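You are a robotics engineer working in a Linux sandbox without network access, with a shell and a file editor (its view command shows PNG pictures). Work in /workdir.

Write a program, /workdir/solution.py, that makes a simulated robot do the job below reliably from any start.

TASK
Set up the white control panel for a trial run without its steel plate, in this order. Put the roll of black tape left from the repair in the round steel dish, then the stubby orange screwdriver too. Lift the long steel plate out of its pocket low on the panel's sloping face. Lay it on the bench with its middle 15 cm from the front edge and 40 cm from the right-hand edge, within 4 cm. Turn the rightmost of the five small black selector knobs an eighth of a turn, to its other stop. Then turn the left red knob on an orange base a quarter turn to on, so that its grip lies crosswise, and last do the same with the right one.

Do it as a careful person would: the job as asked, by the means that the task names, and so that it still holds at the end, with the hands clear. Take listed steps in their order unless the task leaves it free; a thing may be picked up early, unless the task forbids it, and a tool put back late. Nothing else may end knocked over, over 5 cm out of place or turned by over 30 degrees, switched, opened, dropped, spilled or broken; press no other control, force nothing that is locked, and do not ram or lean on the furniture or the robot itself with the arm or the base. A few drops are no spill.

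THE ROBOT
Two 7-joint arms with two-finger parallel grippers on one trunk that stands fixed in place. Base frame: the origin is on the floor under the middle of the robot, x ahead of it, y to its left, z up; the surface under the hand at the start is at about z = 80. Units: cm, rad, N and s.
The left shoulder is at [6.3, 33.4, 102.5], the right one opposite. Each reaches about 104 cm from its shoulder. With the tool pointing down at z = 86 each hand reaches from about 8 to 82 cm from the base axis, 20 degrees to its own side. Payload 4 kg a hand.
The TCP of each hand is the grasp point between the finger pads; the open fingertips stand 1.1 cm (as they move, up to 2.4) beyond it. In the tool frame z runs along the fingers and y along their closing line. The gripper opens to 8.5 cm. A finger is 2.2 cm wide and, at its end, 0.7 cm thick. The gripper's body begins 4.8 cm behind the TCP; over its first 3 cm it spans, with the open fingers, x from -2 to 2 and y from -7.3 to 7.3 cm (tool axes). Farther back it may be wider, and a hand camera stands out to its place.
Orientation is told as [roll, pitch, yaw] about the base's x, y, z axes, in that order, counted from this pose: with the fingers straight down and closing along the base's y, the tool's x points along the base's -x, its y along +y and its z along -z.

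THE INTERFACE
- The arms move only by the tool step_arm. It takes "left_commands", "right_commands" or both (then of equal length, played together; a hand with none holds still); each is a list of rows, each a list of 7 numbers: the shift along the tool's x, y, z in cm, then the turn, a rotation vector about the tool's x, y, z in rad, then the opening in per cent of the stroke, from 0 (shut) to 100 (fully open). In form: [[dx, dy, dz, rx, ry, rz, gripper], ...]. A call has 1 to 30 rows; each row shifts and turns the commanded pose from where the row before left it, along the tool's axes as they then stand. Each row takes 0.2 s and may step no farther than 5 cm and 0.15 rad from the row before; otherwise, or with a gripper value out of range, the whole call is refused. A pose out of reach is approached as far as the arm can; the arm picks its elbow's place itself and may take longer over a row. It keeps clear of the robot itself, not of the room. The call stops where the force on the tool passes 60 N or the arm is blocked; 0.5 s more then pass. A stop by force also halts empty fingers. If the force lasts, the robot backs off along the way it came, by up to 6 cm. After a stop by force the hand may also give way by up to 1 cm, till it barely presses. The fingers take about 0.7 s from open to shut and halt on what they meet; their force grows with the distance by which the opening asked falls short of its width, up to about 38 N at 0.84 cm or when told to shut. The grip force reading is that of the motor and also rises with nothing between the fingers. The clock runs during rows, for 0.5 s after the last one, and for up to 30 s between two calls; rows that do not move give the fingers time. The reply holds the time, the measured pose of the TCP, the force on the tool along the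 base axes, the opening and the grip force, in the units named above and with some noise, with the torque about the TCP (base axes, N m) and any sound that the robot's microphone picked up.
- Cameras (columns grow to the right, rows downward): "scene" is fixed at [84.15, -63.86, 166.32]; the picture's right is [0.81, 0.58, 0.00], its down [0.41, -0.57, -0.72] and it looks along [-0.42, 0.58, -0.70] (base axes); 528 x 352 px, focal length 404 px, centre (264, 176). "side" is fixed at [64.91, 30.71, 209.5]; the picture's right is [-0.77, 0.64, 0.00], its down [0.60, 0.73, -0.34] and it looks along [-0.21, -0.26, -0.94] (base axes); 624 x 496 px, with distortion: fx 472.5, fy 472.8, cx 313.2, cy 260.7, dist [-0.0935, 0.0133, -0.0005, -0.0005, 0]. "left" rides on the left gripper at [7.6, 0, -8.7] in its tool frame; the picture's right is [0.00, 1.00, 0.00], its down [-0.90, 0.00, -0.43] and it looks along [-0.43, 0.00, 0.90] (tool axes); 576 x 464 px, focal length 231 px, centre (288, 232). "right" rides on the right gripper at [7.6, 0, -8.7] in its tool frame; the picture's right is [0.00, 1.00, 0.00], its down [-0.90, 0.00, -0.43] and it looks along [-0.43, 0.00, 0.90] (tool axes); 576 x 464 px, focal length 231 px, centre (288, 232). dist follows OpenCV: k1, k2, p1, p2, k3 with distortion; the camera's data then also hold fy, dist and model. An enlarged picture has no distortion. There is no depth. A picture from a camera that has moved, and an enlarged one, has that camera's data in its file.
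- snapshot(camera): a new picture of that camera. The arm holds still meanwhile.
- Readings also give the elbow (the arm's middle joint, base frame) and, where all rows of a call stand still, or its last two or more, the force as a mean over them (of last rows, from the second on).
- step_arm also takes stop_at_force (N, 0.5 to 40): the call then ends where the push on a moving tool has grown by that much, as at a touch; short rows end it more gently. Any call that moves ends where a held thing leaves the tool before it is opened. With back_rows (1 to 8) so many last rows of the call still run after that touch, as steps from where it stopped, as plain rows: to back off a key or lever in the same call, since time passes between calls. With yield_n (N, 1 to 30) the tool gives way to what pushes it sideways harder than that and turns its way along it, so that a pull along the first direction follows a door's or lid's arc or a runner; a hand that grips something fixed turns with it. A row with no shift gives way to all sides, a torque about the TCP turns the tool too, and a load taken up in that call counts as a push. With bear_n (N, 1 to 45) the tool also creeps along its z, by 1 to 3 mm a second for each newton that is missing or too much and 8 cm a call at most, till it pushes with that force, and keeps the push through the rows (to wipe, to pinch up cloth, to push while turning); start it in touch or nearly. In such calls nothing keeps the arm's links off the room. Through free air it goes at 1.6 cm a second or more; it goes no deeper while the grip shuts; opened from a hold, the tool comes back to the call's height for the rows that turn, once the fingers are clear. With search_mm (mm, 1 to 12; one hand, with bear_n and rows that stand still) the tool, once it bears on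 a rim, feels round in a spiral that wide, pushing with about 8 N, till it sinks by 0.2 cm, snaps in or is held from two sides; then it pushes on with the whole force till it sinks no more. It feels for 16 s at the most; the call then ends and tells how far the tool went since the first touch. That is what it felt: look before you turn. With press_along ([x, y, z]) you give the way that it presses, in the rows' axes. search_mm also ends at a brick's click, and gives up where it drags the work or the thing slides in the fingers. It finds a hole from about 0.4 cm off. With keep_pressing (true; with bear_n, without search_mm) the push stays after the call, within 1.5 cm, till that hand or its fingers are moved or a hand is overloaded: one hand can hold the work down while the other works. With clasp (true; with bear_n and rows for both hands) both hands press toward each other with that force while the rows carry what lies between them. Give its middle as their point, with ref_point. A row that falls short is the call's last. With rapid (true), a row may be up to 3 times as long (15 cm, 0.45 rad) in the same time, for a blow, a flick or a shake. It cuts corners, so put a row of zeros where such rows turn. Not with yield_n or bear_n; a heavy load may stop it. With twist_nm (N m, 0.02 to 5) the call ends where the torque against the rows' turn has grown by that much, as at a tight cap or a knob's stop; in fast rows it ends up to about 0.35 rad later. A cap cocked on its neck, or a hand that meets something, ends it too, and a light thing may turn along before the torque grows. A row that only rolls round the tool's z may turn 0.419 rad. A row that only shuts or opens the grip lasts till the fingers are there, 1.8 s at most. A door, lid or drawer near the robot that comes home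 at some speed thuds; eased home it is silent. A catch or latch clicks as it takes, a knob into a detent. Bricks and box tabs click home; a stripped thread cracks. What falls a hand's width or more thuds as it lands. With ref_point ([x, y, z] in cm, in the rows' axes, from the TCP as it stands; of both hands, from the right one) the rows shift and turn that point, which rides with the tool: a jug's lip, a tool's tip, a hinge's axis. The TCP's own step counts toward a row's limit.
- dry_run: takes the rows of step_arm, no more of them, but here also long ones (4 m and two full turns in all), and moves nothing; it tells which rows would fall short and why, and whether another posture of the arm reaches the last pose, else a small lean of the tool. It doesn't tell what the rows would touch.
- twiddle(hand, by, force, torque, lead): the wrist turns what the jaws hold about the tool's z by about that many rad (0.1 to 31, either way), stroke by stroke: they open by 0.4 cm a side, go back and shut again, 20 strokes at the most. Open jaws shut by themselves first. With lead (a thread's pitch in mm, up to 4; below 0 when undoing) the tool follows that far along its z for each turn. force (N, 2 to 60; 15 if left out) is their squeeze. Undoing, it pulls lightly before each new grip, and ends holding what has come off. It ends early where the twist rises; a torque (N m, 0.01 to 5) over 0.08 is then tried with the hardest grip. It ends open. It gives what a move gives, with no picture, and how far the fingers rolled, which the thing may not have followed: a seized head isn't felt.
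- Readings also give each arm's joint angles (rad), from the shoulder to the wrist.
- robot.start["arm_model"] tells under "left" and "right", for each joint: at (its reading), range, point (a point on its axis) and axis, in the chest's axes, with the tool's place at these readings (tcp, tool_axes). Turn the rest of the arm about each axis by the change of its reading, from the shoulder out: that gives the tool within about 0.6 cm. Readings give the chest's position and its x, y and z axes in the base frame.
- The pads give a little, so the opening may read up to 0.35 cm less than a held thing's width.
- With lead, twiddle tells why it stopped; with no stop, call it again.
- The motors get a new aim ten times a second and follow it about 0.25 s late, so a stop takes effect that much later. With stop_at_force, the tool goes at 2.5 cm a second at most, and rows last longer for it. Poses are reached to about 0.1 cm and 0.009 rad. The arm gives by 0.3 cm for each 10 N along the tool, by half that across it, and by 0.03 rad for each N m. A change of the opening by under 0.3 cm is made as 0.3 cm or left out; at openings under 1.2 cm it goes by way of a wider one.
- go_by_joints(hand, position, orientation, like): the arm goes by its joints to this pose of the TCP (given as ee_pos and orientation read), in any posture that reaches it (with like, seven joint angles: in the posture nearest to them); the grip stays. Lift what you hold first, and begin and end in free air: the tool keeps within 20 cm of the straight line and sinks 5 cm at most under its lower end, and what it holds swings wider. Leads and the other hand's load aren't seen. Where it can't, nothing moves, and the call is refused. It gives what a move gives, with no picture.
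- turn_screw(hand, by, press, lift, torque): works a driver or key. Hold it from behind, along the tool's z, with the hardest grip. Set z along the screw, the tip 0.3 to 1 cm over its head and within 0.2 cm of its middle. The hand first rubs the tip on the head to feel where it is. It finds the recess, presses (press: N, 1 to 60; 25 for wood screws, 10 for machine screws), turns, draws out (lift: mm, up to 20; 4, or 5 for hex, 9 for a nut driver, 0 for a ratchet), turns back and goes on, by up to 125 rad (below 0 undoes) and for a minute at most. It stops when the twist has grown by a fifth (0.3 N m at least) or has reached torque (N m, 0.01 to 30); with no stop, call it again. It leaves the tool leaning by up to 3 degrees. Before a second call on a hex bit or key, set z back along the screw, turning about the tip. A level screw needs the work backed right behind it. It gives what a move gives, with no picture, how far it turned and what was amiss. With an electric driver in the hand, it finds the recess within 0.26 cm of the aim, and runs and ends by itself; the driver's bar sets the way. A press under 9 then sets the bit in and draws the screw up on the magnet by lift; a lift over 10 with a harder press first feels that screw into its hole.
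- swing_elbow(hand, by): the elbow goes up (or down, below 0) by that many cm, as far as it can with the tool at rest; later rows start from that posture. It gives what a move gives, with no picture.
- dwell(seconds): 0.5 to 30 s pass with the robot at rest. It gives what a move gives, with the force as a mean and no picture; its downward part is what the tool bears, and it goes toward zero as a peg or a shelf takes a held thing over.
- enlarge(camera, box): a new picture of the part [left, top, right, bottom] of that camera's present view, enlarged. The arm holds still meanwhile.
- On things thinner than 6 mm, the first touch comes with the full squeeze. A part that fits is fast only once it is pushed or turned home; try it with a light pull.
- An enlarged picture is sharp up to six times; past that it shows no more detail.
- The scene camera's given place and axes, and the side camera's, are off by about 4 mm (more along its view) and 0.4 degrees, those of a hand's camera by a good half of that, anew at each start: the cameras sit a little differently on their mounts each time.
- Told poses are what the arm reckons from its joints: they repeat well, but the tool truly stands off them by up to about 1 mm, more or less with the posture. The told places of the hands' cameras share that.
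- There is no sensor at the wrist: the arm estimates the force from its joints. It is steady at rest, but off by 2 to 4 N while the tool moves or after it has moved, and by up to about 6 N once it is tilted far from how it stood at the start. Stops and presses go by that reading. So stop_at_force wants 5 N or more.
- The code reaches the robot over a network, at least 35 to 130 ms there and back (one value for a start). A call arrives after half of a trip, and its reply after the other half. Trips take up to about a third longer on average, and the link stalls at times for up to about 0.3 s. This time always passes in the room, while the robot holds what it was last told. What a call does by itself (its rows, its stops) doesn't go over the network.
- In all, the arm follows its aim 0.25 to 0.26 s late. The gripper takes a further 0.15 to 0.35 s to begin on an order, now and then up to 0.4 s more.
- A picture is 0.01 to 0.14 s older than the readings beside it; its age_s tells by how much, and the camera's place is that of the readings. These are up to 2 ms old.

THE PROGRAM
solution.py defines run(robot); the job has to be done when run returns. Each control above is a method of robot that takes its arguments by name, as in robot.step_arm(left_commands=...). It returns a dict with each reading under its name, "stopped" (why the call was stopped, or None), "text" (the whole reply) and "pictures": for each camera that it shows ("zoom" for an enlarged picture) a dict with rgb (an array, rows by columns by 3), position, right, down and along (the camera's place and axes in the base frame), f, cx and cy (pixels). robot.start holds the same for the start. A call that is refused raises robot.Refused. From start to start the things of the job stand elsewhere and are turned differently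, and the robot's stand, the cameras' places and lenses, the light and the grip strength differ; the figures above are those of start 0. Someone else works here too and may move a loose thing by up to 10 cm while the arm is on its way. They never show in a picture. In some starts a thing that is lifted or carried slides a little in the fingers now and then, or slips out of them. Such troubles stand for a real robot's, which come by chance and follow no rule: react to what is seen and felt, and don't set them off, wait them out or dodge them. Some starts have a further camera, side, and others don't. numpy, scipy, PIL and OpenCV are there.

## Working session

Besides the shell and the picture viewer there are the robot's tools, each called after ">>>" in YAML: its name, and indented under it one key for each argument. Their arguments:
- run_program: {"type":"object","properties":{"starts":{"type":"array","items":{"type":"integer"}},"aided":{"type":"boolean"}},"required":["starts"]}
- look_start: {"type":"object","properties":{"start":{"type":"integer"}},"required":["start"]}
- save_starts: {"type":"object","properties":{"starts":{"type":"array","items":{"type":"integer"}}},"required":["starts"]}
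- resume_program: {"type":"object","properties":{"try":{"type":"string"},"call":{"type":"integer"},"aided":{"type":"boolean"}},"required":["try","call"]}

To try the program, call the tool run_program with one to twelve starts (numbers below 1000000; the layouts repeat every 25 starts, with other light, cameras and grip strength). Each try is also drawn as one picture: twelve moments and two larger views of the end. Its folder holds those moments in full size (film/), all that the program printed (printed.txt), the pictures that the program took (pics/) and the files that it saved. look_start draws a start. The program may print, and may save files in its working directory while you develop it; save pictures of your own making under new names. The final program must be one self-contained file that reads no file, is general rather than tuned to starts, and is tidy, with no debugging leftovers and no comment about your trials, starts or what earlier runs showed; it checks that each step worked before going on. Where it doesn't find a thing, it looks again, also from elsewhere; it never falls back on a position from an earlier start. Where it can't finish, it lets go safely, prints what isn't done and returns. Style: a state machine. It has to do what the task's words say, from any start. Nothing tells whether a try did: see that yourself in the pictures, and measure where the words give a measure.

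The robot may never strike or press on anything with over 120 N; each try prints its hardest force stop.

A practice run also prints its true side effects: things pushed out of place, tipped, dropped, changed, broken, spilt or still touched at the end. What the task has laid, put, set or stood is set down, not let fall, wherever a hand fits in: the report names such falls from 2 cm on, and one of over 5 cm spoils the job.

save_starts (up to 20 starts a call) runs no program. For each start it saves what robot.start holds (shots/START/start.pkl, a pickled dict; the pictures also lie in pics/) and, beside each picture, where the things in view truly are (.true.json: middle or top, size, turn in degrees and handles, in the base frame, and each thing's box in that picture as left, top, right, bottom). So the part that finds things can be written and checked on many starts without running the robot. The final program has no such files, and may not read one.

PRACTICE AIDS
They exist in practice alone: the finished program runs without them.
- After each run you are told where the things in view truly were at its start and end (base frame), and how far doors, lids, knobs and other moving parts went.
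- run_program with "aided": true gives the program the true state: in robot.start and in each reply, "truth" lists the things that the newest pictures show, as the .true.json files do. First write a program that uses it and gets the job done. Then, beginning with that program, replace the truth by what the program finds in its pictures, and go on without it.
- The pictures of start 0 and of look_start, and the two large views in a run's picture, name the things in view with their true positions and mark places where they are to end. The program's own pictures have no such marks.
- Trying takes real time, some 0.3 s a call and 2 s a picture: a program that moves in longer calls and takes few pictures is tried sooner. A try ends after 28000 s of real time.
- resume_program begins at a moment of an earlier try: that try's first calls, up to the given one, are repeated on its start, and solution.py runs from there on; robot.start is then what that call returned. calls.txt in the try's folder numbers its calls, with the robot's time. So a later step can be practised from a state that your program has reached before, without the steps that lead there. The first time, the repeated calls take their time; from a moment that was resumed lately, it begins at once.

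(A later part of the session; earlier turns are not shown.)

View /tmp/m1.png

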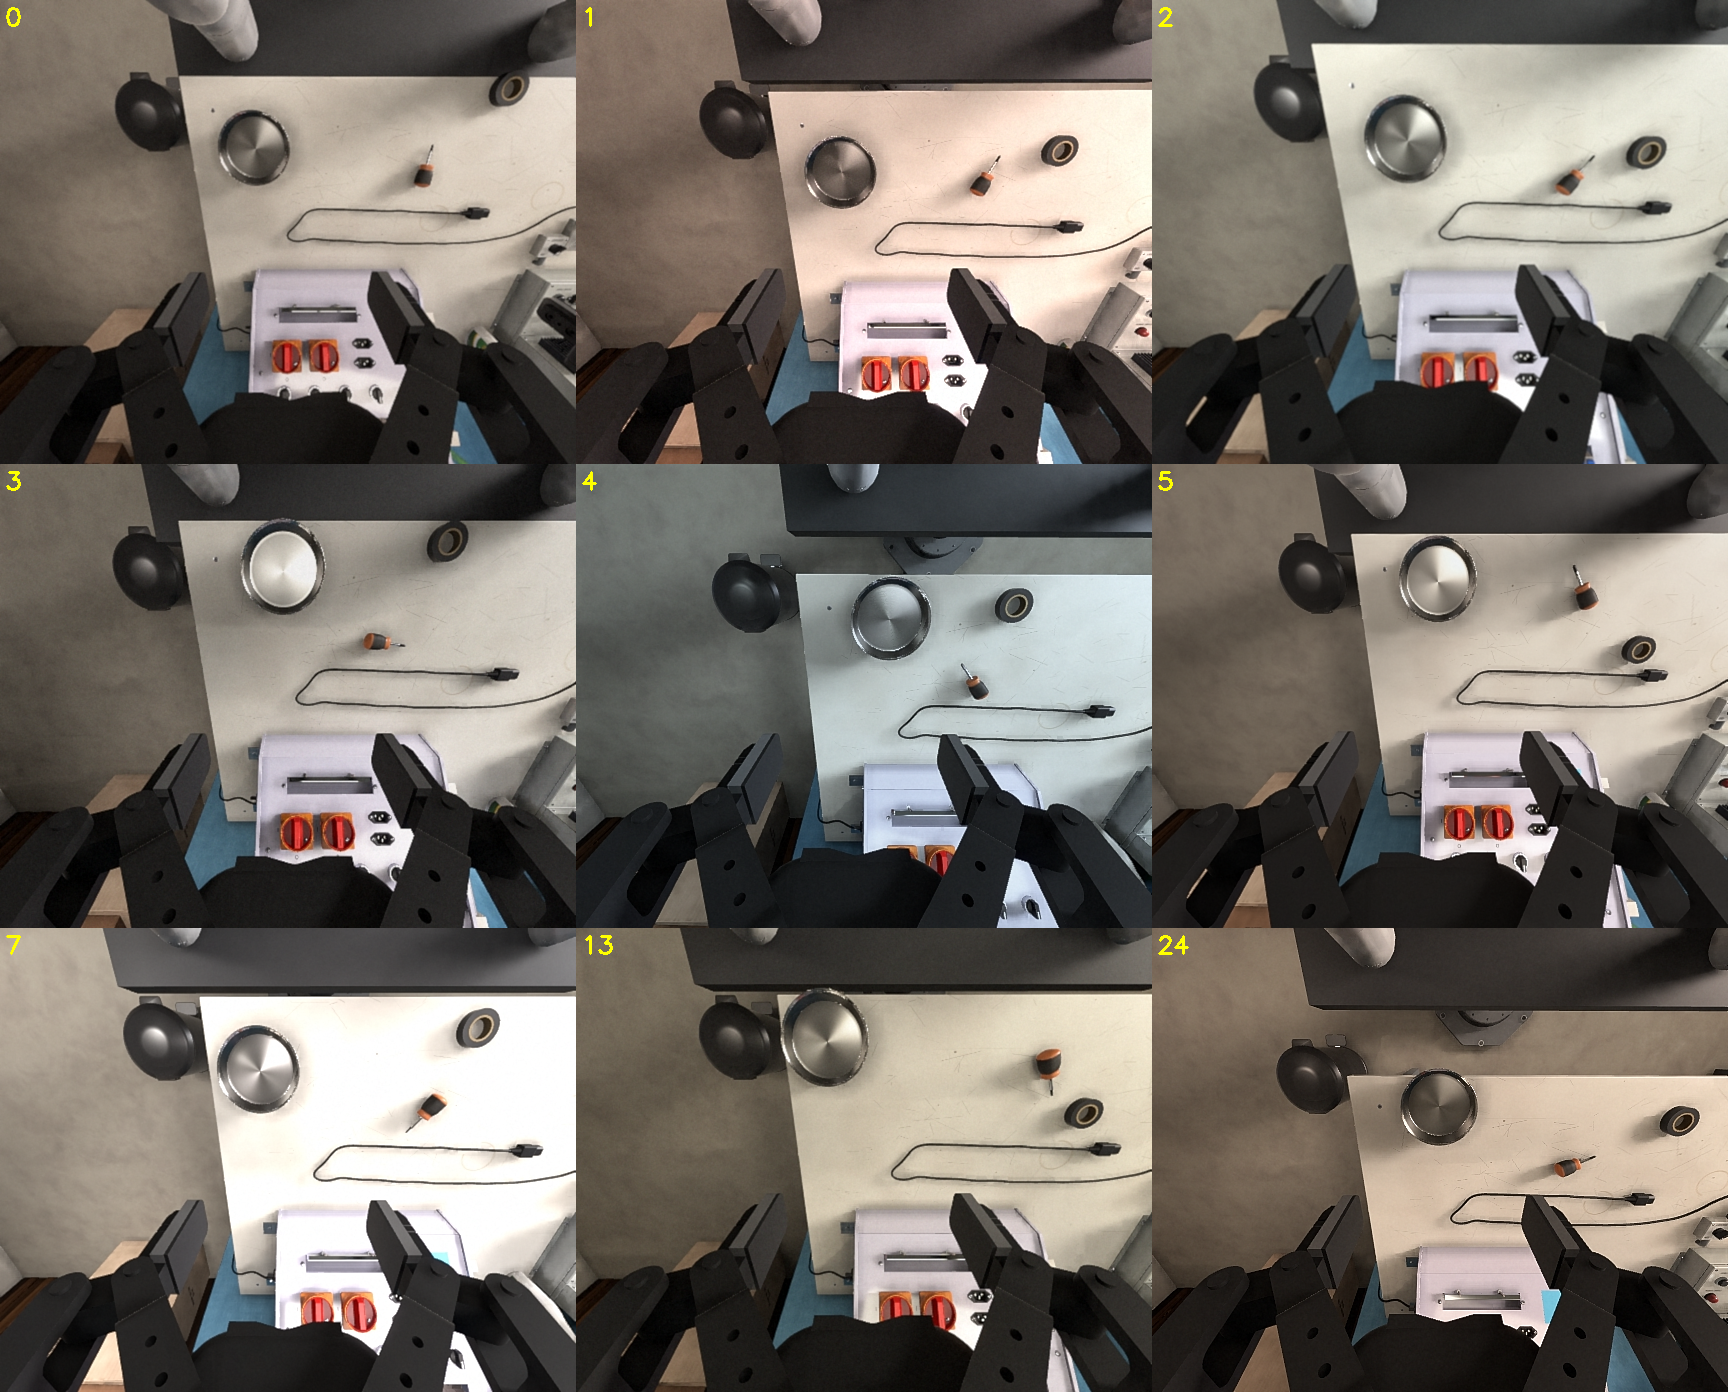

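View /tmp/m2.png

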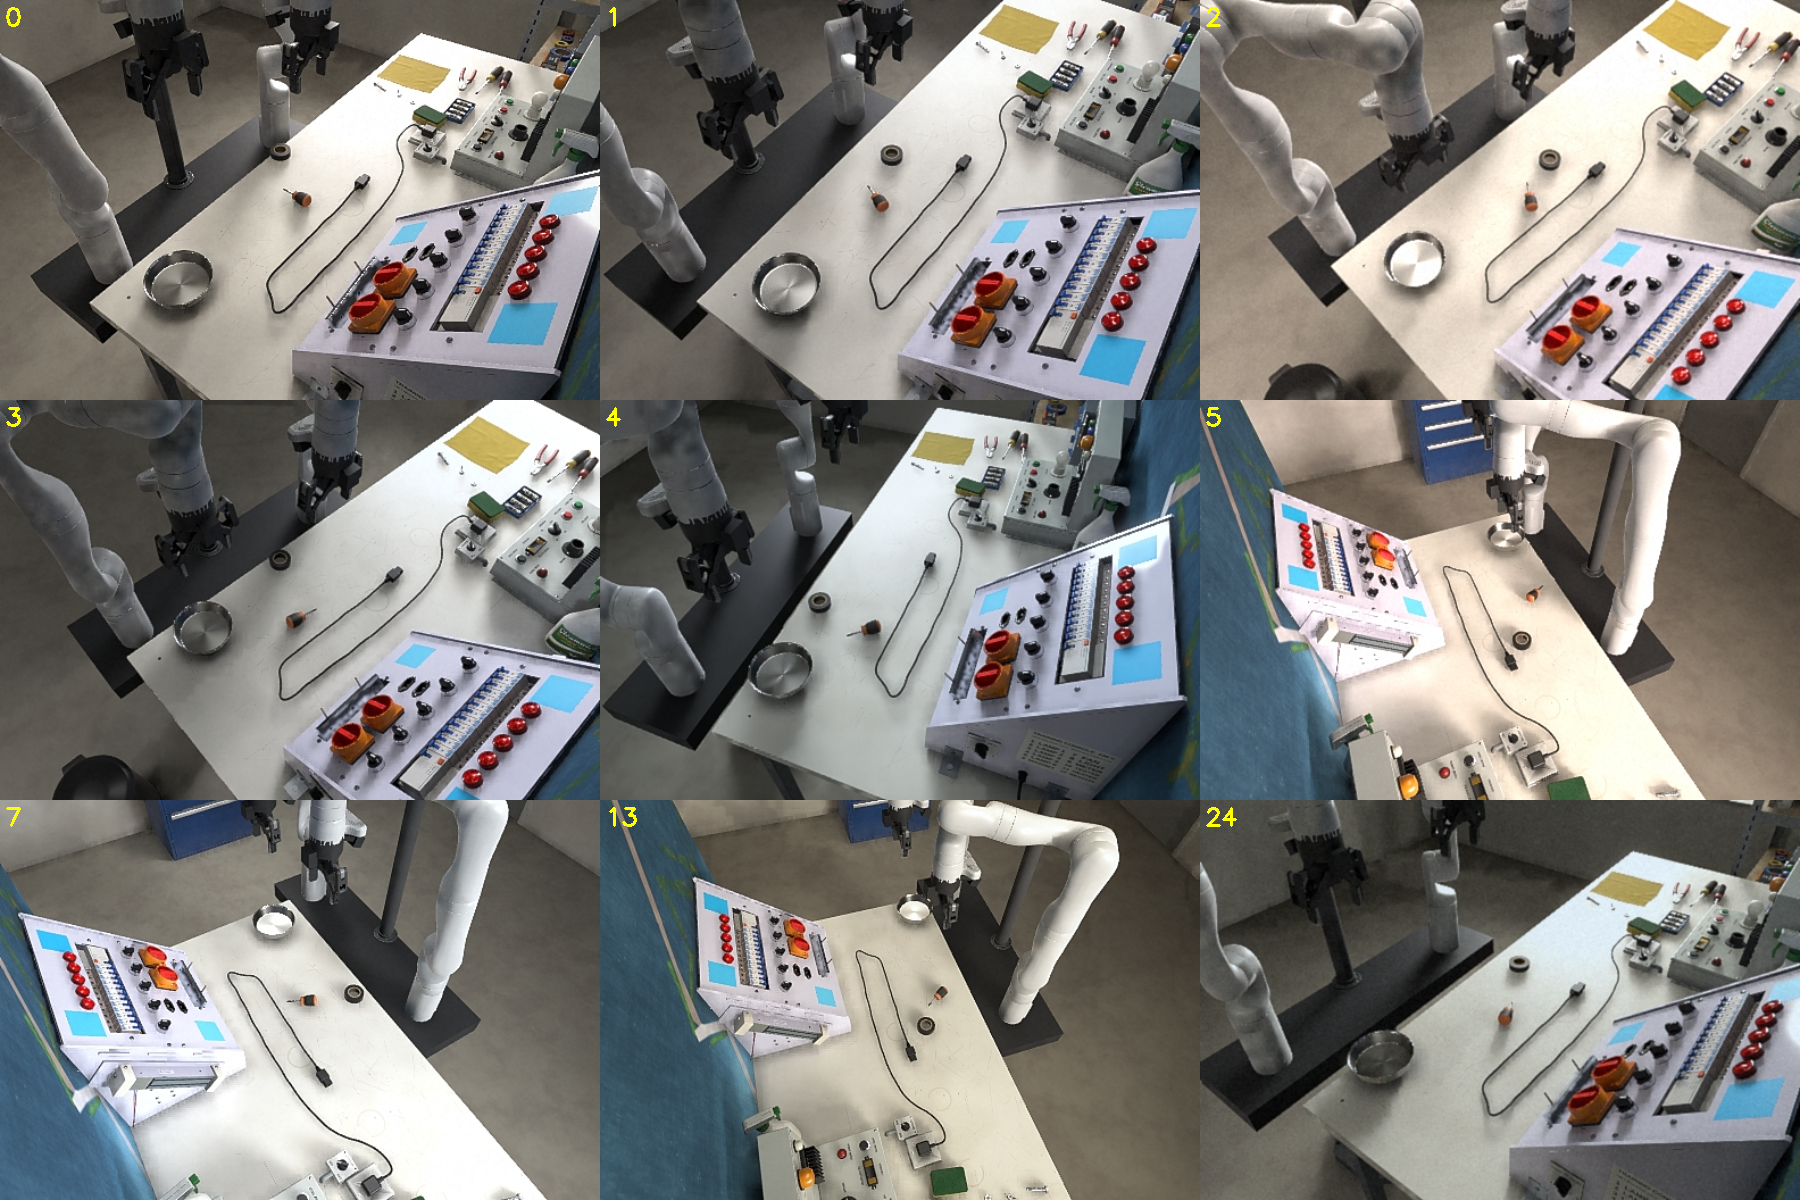

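```bash
cd /workdir; cat > dev/lib0.py <<'E'
import numpy as np, pickle
from scipy.spatial.transform import Rotation as Rot
R0=np.diag([-1.,1,-1])
def ori2R(o): return Rot.from_euler('xyz',o).as_matrix()@R0
def R2ori(R): return Rot.from_matrix(R@R0.T).as_euler('xyz')
def rot(ax,a): ax=np.array(ax,float); return Rot.from_rotvec(ax/np.linalg.norm(ax)*a).as_matrix()
class B:
    def __init__(s,robot):
        s.r=robot; s.last=robot.start; s.g={h:min(100,robot.start[h+'_finger_gap']/8.5*100) for h in('left','right')}
    def pose(s,h): return np.array(s.last[h+'_ee_pos']),ori2R(s.last[h+'_orientation'])
    def rows(s,h,p,R,g=None,step=4.,turn=.14,frm=None):
        p0,Ra=frm or s.pose(h); p=np.array(p,float)
        rv=Rot.from_matrix(Ra.T@R).as_rotvec()
        n=max(1,int(np.ceil(max(np.linalg.norm(p-p0)/step,np.linalg.norm(rv)/turn))))
        g=s.g[h] if g is None else g
        out=[]
        for i in range(n):
            Ri=Ra@Rot.from_rotvec(rv*i/n).as_matrix()
            out.append([*map(float,Ri.T@(p-p0)/n),*map(float,rv/n),float(g)])
        return out
    def move(s,h,p,R,g=None,step=4.,turn=.14,**k):
        rows=s.rows(h,p,R,g,step,turn)
        if g is not None: s.g[h]=g
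        for i in range(0,len(rows),30):
            s.last=s.r.step_arm(**{h+'_commands':rows[i:i+30]},**k)
            if s.last['stopped']: break
        p1,R1=s.pose(h)
        print('move',h,np.round(p,2),'err',np.round(p1-p,2),np.round(Rot.from_matrix(R1.T@R).as_rotvec(),3),'stop',s.last['stopped'],'F',s.last[h+'_ft_force'],'q',s.last[h+'_joint angles'],'gap',s.last[h+'_finger_gap'])
        return s.last
    def grip(s,h,g):
        s.g[h]=g; s.last=s.r.step_arm(**{h+'_commands':[[0,0,0,0,0,0,g]]}); print('grip',g,s.last[h+'_finger_gap'],s.last[h+'_gripper_force']); return s.last
E
cat dev/lib0.py > solution.py; cat >> solution.py <<'E'
def run(robot):
    b=B(robot)
    T={t['name']:t for t in robot.start['truth']}
    print(list(T))
    pl=np.array(T['steel armature plate']['centre'])
    z=robot.enlarge(camera='scene',box=[270,200,390,300]); print(z['text'], list(z), {k:v for k,v in z['pictures']['zoom'].items() if k!='rgb'})
    b.move('left',[30,35,118],R0)
    print(b.last['text'], list(b.last['pictures']))
    Rp=rot([0,1,0],-np.radians(44))@R0
    print(Rp)
    n=-Rp[:,2]; up=-Rp[:,0]
    b.move('right',pl+n*18+up*8,Rp)
    z=robot.snapshot(camera='right')
    z=robot.enlarge(camera='right',box=[180,100,396,330])
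    b.move('right',pl+n*8+up*5,Rp)
    z=robot.snapshot(camera='right')
    z=robot.enlarge(camera='right',box=[140,100,436,330])
    b.move('right',pl+n*11+up*16,Rp)
    z=robot.snapshot(camera='right')
    z=robot.enlarge(camera='right',box=[140,100,436,330])
    sel=np.array(T['fifth selector knob']['centre'])
    b.move('right',sel+n*9+up*2,Rp)
    z=robot.snapshot(camera='right')
    z=robot.enlarge(camera='right',box=[228,180,348,300])
    b.move('right',pl+n*18+up*8,Rp)
    print(robot.dry_run(right_commands=b.rows('right',pl+n*12,Rp@rot([0,0,1],np.pi/2)))['text'])
    print(robot.dry_run(right_commands=b.rows('right',pl+n*12,Rp@rot([0,0,1],-np.pi/2))))
E
```

```text
(no output)
```

>>> run_program:
  starts: [0]
  aided: true

```text
start 0: the program ran to its end; ended at 11 s after 17 calls; force stops 0; side effects: none; picture: runs/003_start0/film.png
truly, at the start (base frame, cm): insulating tape middle [16.2, 22.2, 80.9], turned -2.0 degrees; steel parts dish middle [27.5, -29.3, 82.1], turned 139.0 degrees; stubby screwdriver middle [31.3, 9.3, 81.6], turned 174.0 degrees; steel armature plate middle [63.6, -15.1, 92.0], turned -90.0 degrees; bench front strip top [27.0, 12.0, 80.0], turned -90.0 degrees; fifth selector knob middle [75.0, -23.2, 105.3], turned to 0.0 degrees (shut 0.0, open 45.0); left isolator knob middle [69.0, -14.3, 100.6], turned to 0.0 degrees (shut 0.0, open 90.0); right isolator knob middle [69.1, -22.6, 100.6], turned to 0.0 degrees (shut 0.0, open 90.0); first selector knob middle [75.0, 3.6, 105.3], turned to 0.0 degrees (shut 0.0, open 45.0); mains lead middle [46.9, 11.6, 80.5]; second selector knob middle [75.0, -3.1, 105.3], turned to 0.0 degrees (shut 0.0, open 45.0); third selector knob middle [75.0,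 -9.8, 105.3], turned to 0.0 degrees (shut 0.0, open 45.0); mains lead connector middle [42.8, 24.4, 81.0], turned 0.0 degrees; first breaker switch middle [80.2, 4.4, 109.5], turned to -0.0 degrees (shut 0.0, open 76.0); second breaker switch middle [80.2, 2.6, 109.5], turned to -0.0 degrees (shut 0.0, open 76.0); third breaker switch middle [80.2, 0.8, 109.5], turned to -0.0 degrees (shut 0.0, open 76.0)
truly, at the end (base frame, cm): insulating tape middle [16.2, 22.2, 80.9], turned -2.0 degrees; steel parts dish middle [27.5, -29.3, 82.1], turned 139.0 degrees; stubby screwdriver middle [31.3, 9.3, 81.6], turned 174.0 degrees; steel armature plate middle [63.6, -15.1, 92.0], turned -90.0 degrees; bench front strip top [27.0, 12.0, 80.0], turned -90.0 degrees; fifth selector knob middle [75.0, -23.2, 105.3], turned to 0.0 degrees (shut 0.0, open 45.0); left isolator knob middle [69.0, -14.3, 100.6], turned to 0.0 degrees (shut 0.0, open 90.0); right isolator knob middle [69.1, -22.6, 100.6], turned to 0.0 degrees (shut 0.0, open 90.0); fourth selector knob middle [75.0, -16.5, 105.3], turned to 0.0 degrees (shut 0.0, open 45.0); third selector knob middle [75.0, -9.8, 105.3], turned to 0.0 degrees (shut 0.0, open 45.0); second selector knob middle [75.0, -3.1, 105.3], turned to 0.0 degrees (shut 0.0, open 45.0); twelfth breaker switch middle [80.2, -15.4, 109.5], turned to -0.0 degrees (shut 0.0, open 76.0); eleventh breaker switch middle [80.2, -13.6, 109.5], turned to -0.0 degrees (shut 0.0, open 76.0); earth leakage switch middle [80.2, -17.5, 109.5], turned to -0.0 degrees (shut 0.0, open 76.0); tenth breaker switch middle [80.2, -11.8, 109.5], turned to -0.0 degrees (shut 0.0, open 76.0); ninth breaker switch middle [80.2, -10.0, 109.5], turned to -0.0 degrees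 (shut 0.0, open 76.0)
truly, parts that move: fifth selector knob turns from 0 (shut) to 45 (open) degrees: 0 at the start, 0 to 0 on the way, 0 at the end; left isolator knob turns from 0 (shut) to 90 (open) degrees: 0 at the start, 0 to 0 on the way, 0 at the end; right isolator knob turns from 0 (shut) to 90 (open) degrees: 0 at the start, 0 to 0 on the way, 0 at the end; first selector knob turns from 0 (shut) to 45 (open) degrees: 0 at the start, 0 to 0 on the way, 0 at the end; second selector knob turns from 0 (shut) to 45 (open) degrees: 0 at the start, 0 to 0 on the way, 0 at the end; third selector knob turns from 0 (shut) to 45 (open) degrees: 0 at the start, 0 to 0 on the way, 0 at the end; first breaker switch turns from 0 (shut) to 76 (open) degrees: -0 at the start, -0 to -0 on the way, -0 at the end; second breaker switch turns from 0 (shut) to 76 (open) degrees: -0 at the start, -0 to -0 on the way, -0 at the end
foot_top_z': [90.2, 93.7]}, {'name': 'bench front strip', 'top': [27.0, 12.0, 80.0], 'size': [110.0, 24.0], 'yaw': -90.0}, {'name': 'fifth selector knob', 'centre': [75.0, -23.2, 105.3], 'handles': [[74.5, -23.2, 105.7]], 'moves': 'turns', 'axis': [0.69, 0.0, -0.72], 'pivot': [75.3, -23.2, 104.9], 'now': 0.0, 'shut_open': [0.0, 45.0]}, {'name': 'left isolator knob', 'centre': [69.0, -14.3, 100.6], 'handles': [[68.5, -14.3, 101.1]], 'moves': 'turns', 'axis': [0.69, 0.0, -0.72], 'pivot': [69.2, -14.3, 100.4], 'now': 0.0, 'shut_open': [0.0, 90.0]}, {'name': 'right isolator knob', 'centre': [69.1, -22.6, 100.6], 'handles': [[68.5, -22.6, 101.1]], 'moves': 'turns', 'axis': [0.69, 0.0, -0.72], 'pivot': [69.2, -22.6, 100.4], 'now': 0.0, 'shut_open': [0.0, 90.0]}, {'name': 'fourth selector knob', 'centre': [75.0, -16.5, 105.3], 'handles': [[74.5, -16.5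, 105.7]], 'moves': 'turns', 'axis': [0.69, 0.0, -0.72], 'pivot': [75.3, -16.5, 104.9], 'now': 0.0, 'shut_open': [0.0, 45.0]}, {'name': 'third selector knob', 'centre': [75.0, -9.8, 105.3], 'handles': [[74.5, -9.8, 105.7]], 'moves': 'turns', 'axis': [0.69, 0.0, -0.72], 'pivot': [75.3, -9.8, 104.9], 'now': 0.0, 'shut_open': [0.0, 45.0]}, {'name': 'second selector knob', 'centre': [75.0, -3.1, 105.3], 'handles': [[74.5, -3.1, 105.7]], 'moves': 'turns', 'axis': [0.69, 0.0, -0.72], 'pivot': [75.3, -3.1, 104.9], 'now': 0.0, 'shut_open': [0.0, 45.0]}, {'name': 'twelfth breaker switch', 'centre': [80.2, -15.4, 109.5], 'handles': [[80.0, -15.4, 109.5]], 'moves': 'turns', 'axis': [0.0, 1.0, 0.0], 'pivot': [81.3, -15.4, 109.3], 'now': -0.0, 'shut_open': [0.0, 76.0]}, {'name': 'eleventh breaker switch', 'centre': [80.2, -13.6, 109.5], 'handles': [[80.0, -13.6, 109.5]], 'moves': 'turns', 'axis': [0.0, 1.0, 0.0], 'pivot': [81.3, -13.6, 109.3], 'now': -0.0, 'shut_open': [0.0, 76.0]}, {'name': 'earth leakage switch', 'centre': [80.2, -17.5, 109.5], 'handles': [[80.0, -17.5, 109.5]], 'moves': 'turns', 'axis': [0.0, 1.0, 0.0], 'pivot': [81.3, -17.5, 109.3], 'now': -0.0, 'shut_open': [0.0, 76.0]}, {'name': 'tenth breaker switch', 'centre': [80.2, -11.8, 109.5], 'handles': [[80.0, -11.8, 109.5]], 'moves': 'turns', 'axis': [0.0, 1.0, 0.0], 'pivot': [81.3, -11.8, 109.3], 'now': -0.0, 'shut_open': [0.0, 76.0]}, {'name': 'ninth breaker switch', 'centre': [80.2, -10.0, 109.5], 'handles': [[80.0, -10.0, 109.5]], 'moves': 'turns', 'axis': [0.0, 1.0, 0.0], 'pivot': [81.3, -10.0, 109.3], 'now': -0.0, 'shut_open': [0.0, 76.0]}], 'pictures': {}}
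```

```bash
cd /workdir/runs/003_start0; ls . pics film; cut -c1-700 printed.txt; cut -c1-200 calls.txt
```

```text
.:
calls.txt
film
film.png
pics
printed.txt
solution.py

film:
00_0s.png
01_0s.png
02_5s.png
03_5s.png
04_5s.png
05_5s.png
06_11s.png
07_11s.png
08_11s.png
09_11s.png
10_11s.png
11_11s.png

pics:
000_left.json
000_left.png
000_right.json
000_right.png
000_scene.json
000_scene.png
000_side.json
000_side.png
001_zoom.json
001_zoom.png
005_right.json
005_right.png
006_zoom.json
006_zoom.png
008_right.json
008_right.png
009_zoom.json
009_zoom.png
011_right.json
011_right.png
012_zoom.json
012_zoom.png
014_right.json
014_right.png
015_zoom.json
015_zoom.png
['insulating tape', 'steel parts dish', 'stubby screwdriver', 'steel armature plate', 'bench front strip', 'fifth selector knob', 'left isolator knob', 'right isolator knob', 'first selector knob', 'mains lead', 'second selector knob', 'third selector knob', 'mains lead connector', 'first breaker switch', 'second breaker switch', 'third breaker switch']
3.52 times; it has an f, cx and cy of its own ['stopped', 'text', '3.52 times; it has an f, cx and cy of its own', 'truth', 'pictures'] {'position': array([ 84.15, -63.86, 166.32]), 'right': array([0.8121, 0.5835, 0.    ]), 'down': array([ 0.4073, -0.5668, -0.7161]), 'along': array([-0.4179,  0.5816, -0.698 ]), 'f': 1422.8, 'cx': 31.7, 'cy': -84.5, 'age_s': 0.062}
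move left [ 30  35 118] err [-0.03 -0.01 -0.03] [-0.002  0.     0.   ] stop None F [1.0, 2.2, -1.7] q [0.581, -0.213, 0.492, 1.592, 0.099, 1.737, 3.06] gap 8.51
time: 2.6
left_ee_pos: [29.97, 34.99, 117.97]
left_orientation: [-0.002, 0.0, 0.0]
left_ft_force: [1.0, 2.2, -1.7]
left_torque: [-0.23, 0.06, -0.03]
left_finger_gap: 8.51
left_gripper_force: 0.1
left_joint angles: [0.581, -0.213, 0.492, 1.592, 0.099, 1.737, 3.06]
left_elbow: [-0.91, 38.19, 143.71]
right_ee_pos: [30.06, -22.58, 126.17]
right_orientation: [0.0, 0.0, 0.0]
right_ft_force: [0.1, -0.4, 0.6]
right_torque: [0.11, -0.14, 0.15]
right_finger_gap: 8.51
right_gripper_force: 0.0
right_joint angles: [1.552, -0.157, 0.911, 1.241, 0.134, 1.995, 2.55]
right_elbow: [6.7, -39.09, 144.09]
left joints allow a turn about the tool's z of: [0.0, -6.283]
chest position: [0.01, 0.01, 102.48]
chest axes: [[1.0, 0.0, 0.0], [0.0, 1.0, 0.0], [0.0, 0.0, 1.0]] []
[[-0.7193398   0.          0.69465837]
 [ 0.          1.          0.        ]
 [-0.69465837  0.         -0.7193398 ]]
move right [ 56.85 -15.1  110.51] err [-0.01  0.   -0.04] [ 0.003 -0.005 -0.001] stop None F [-1.5, -0.7, -2.0] q [1.299, 0.145, 0.874, 1.841, 0.403, 0.545, 2.396] gap 8.51
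move right [ 61.64 -15.1  101.23] err [ 0.03 -0.11  0.05] [-0.003  0.003  0.002] stop None F [-2.1, -0.3, -0.4] q [1.014, 0.372, 0.712, 1.911, 0.248, 0.232, 2.496] gap 8.51
move right [ 67.47 -15.1  111.03] err [0.03 0.08 0.06] [-0.001  0.     0.004] stop None F [-0.6, -1.5, -1.3] q [0.81, 0.353, 0.553, 1.541, 0.115, 0.569, 2.716] gap 8.51
move right [ 70.19 -23.2  113.16] err [-0.07 -0.12 -0.04] [ 0.001 -0.002 -0.001] stop None F [-1.7, -0.6, -2.0] q [0.452, 0.319, 0.325, 1.489, 0.042, 0.592, 2.936] gap 8.51
move right [ 56.85 -15.1  110.51] err [ 0.05  0.1  -0.07] [ 0.003  0.005 -0.001] stop None F [0.4, -1.2, 0.1] q [0.932, 0.12, 0.438, 1.84, 0.574, 0.569, 2.238] gap 8.51
every row is in reach
{'stopped': None, 'text': 'every row is in reach', 'every row is in reach': '', 'truth': [{'name': 'insulating tape', 'centre': [16.2, 22.2, 80.9], 'size': [6.2, 6.2, 1.9], 'yaw': -2.0, 'tilt': 0, 'foot_top_z': [80.0, 81.9]}, {'name': 'steel parts dish', 'centre': [27.5, -29.3, 82.1], 'size': [15.0, 14.6, 4.2], 'yaw': 139.0, 'tilt': 0, 'foot_top_z': [80.0, 84.2]}, {'name': 'stubby screwdriver', 'centre': [31.3, 9.3, 81.6], 'size': [9.5, 3.6, 3.3], 'yaw': 174.0, 'tilt': 0, 'foot_top_z': [80.0, 83.3], 'handles': [[33.9, 9.0, 81.6]]}, {'name': 'steel armature plate', 'centre': [63.6, -15.1, 92.0], 'size': [18.0, 1.1, 3.8], 'yaw': -90.0, 'tilt': 44, 'foot_top_z': [90.2, 93.7]}, {'name': 'bench f
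1 0.1 s enlarge
2 2.6 s step_arm
3 5.0 s step_arm
4 5.1 s snapshot
5 5.2 s enlarge
6 6.4 s step_arm
7 6.5 s snapshot
8 6.6 s enlarge
9 7.8 s step_arm
10 7.8 s snapshot
11 7.9 s enlarge
12 9.3 s step_arm
13 9.3 s snapshot
14 9.4 s enlarge
15 10.8 s step_arm
16 10.9 s dry_run
17 11.0 s dry_run
```

```bash
cd /workdir/dev; cat > tile.py <<'E'
import sys, cv2, numpy as np
# tile.py out cols height files...
out,cols,h=sys.argv[1],int(sys.argv[2]),int(sys.argv[3])
ims=[]
for f in sys.argv[4:]:
    im=cv2.imread(f); s=h/im.shape[0]
    im=cv2.resize(im,None,fx=s,fy=s,interpolation=cv2.INTER_CUBIC if s>1 else cv2.INTER_AREA)
    cv2.putText(im,f.split('/')[-1][:-4],(5,18),0,0.55,(0,255,255),1); ims.append(im)
w=max(i.shape[1] for i in ims)
ims=[np.pad(i[:h],((0,max(0,h-i.shape[0])),(0,w-i.shape[1]),(0,0))) for i in ims]
while len(ims)%cols: ims.append(ims[0]*0)
cv2.imwrite(out,np.vstack([np.hstack(ims[i:i+cols]) for i in range(0,len(ims),cols)]))
E
P=../runs/003_start0/pics; python3 tile.py /tmp/m1.png 3 480 $P/001_zoom.png $P/005_right.png $P/006_zoom.png $P/008_right.png $P/009_zoom.png $P/011_right.png $P/012_zoom.png $P/014_right.png $P/015_zoom.png; file $P/*zoom.png
```

```text
bash: file: command not found
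```

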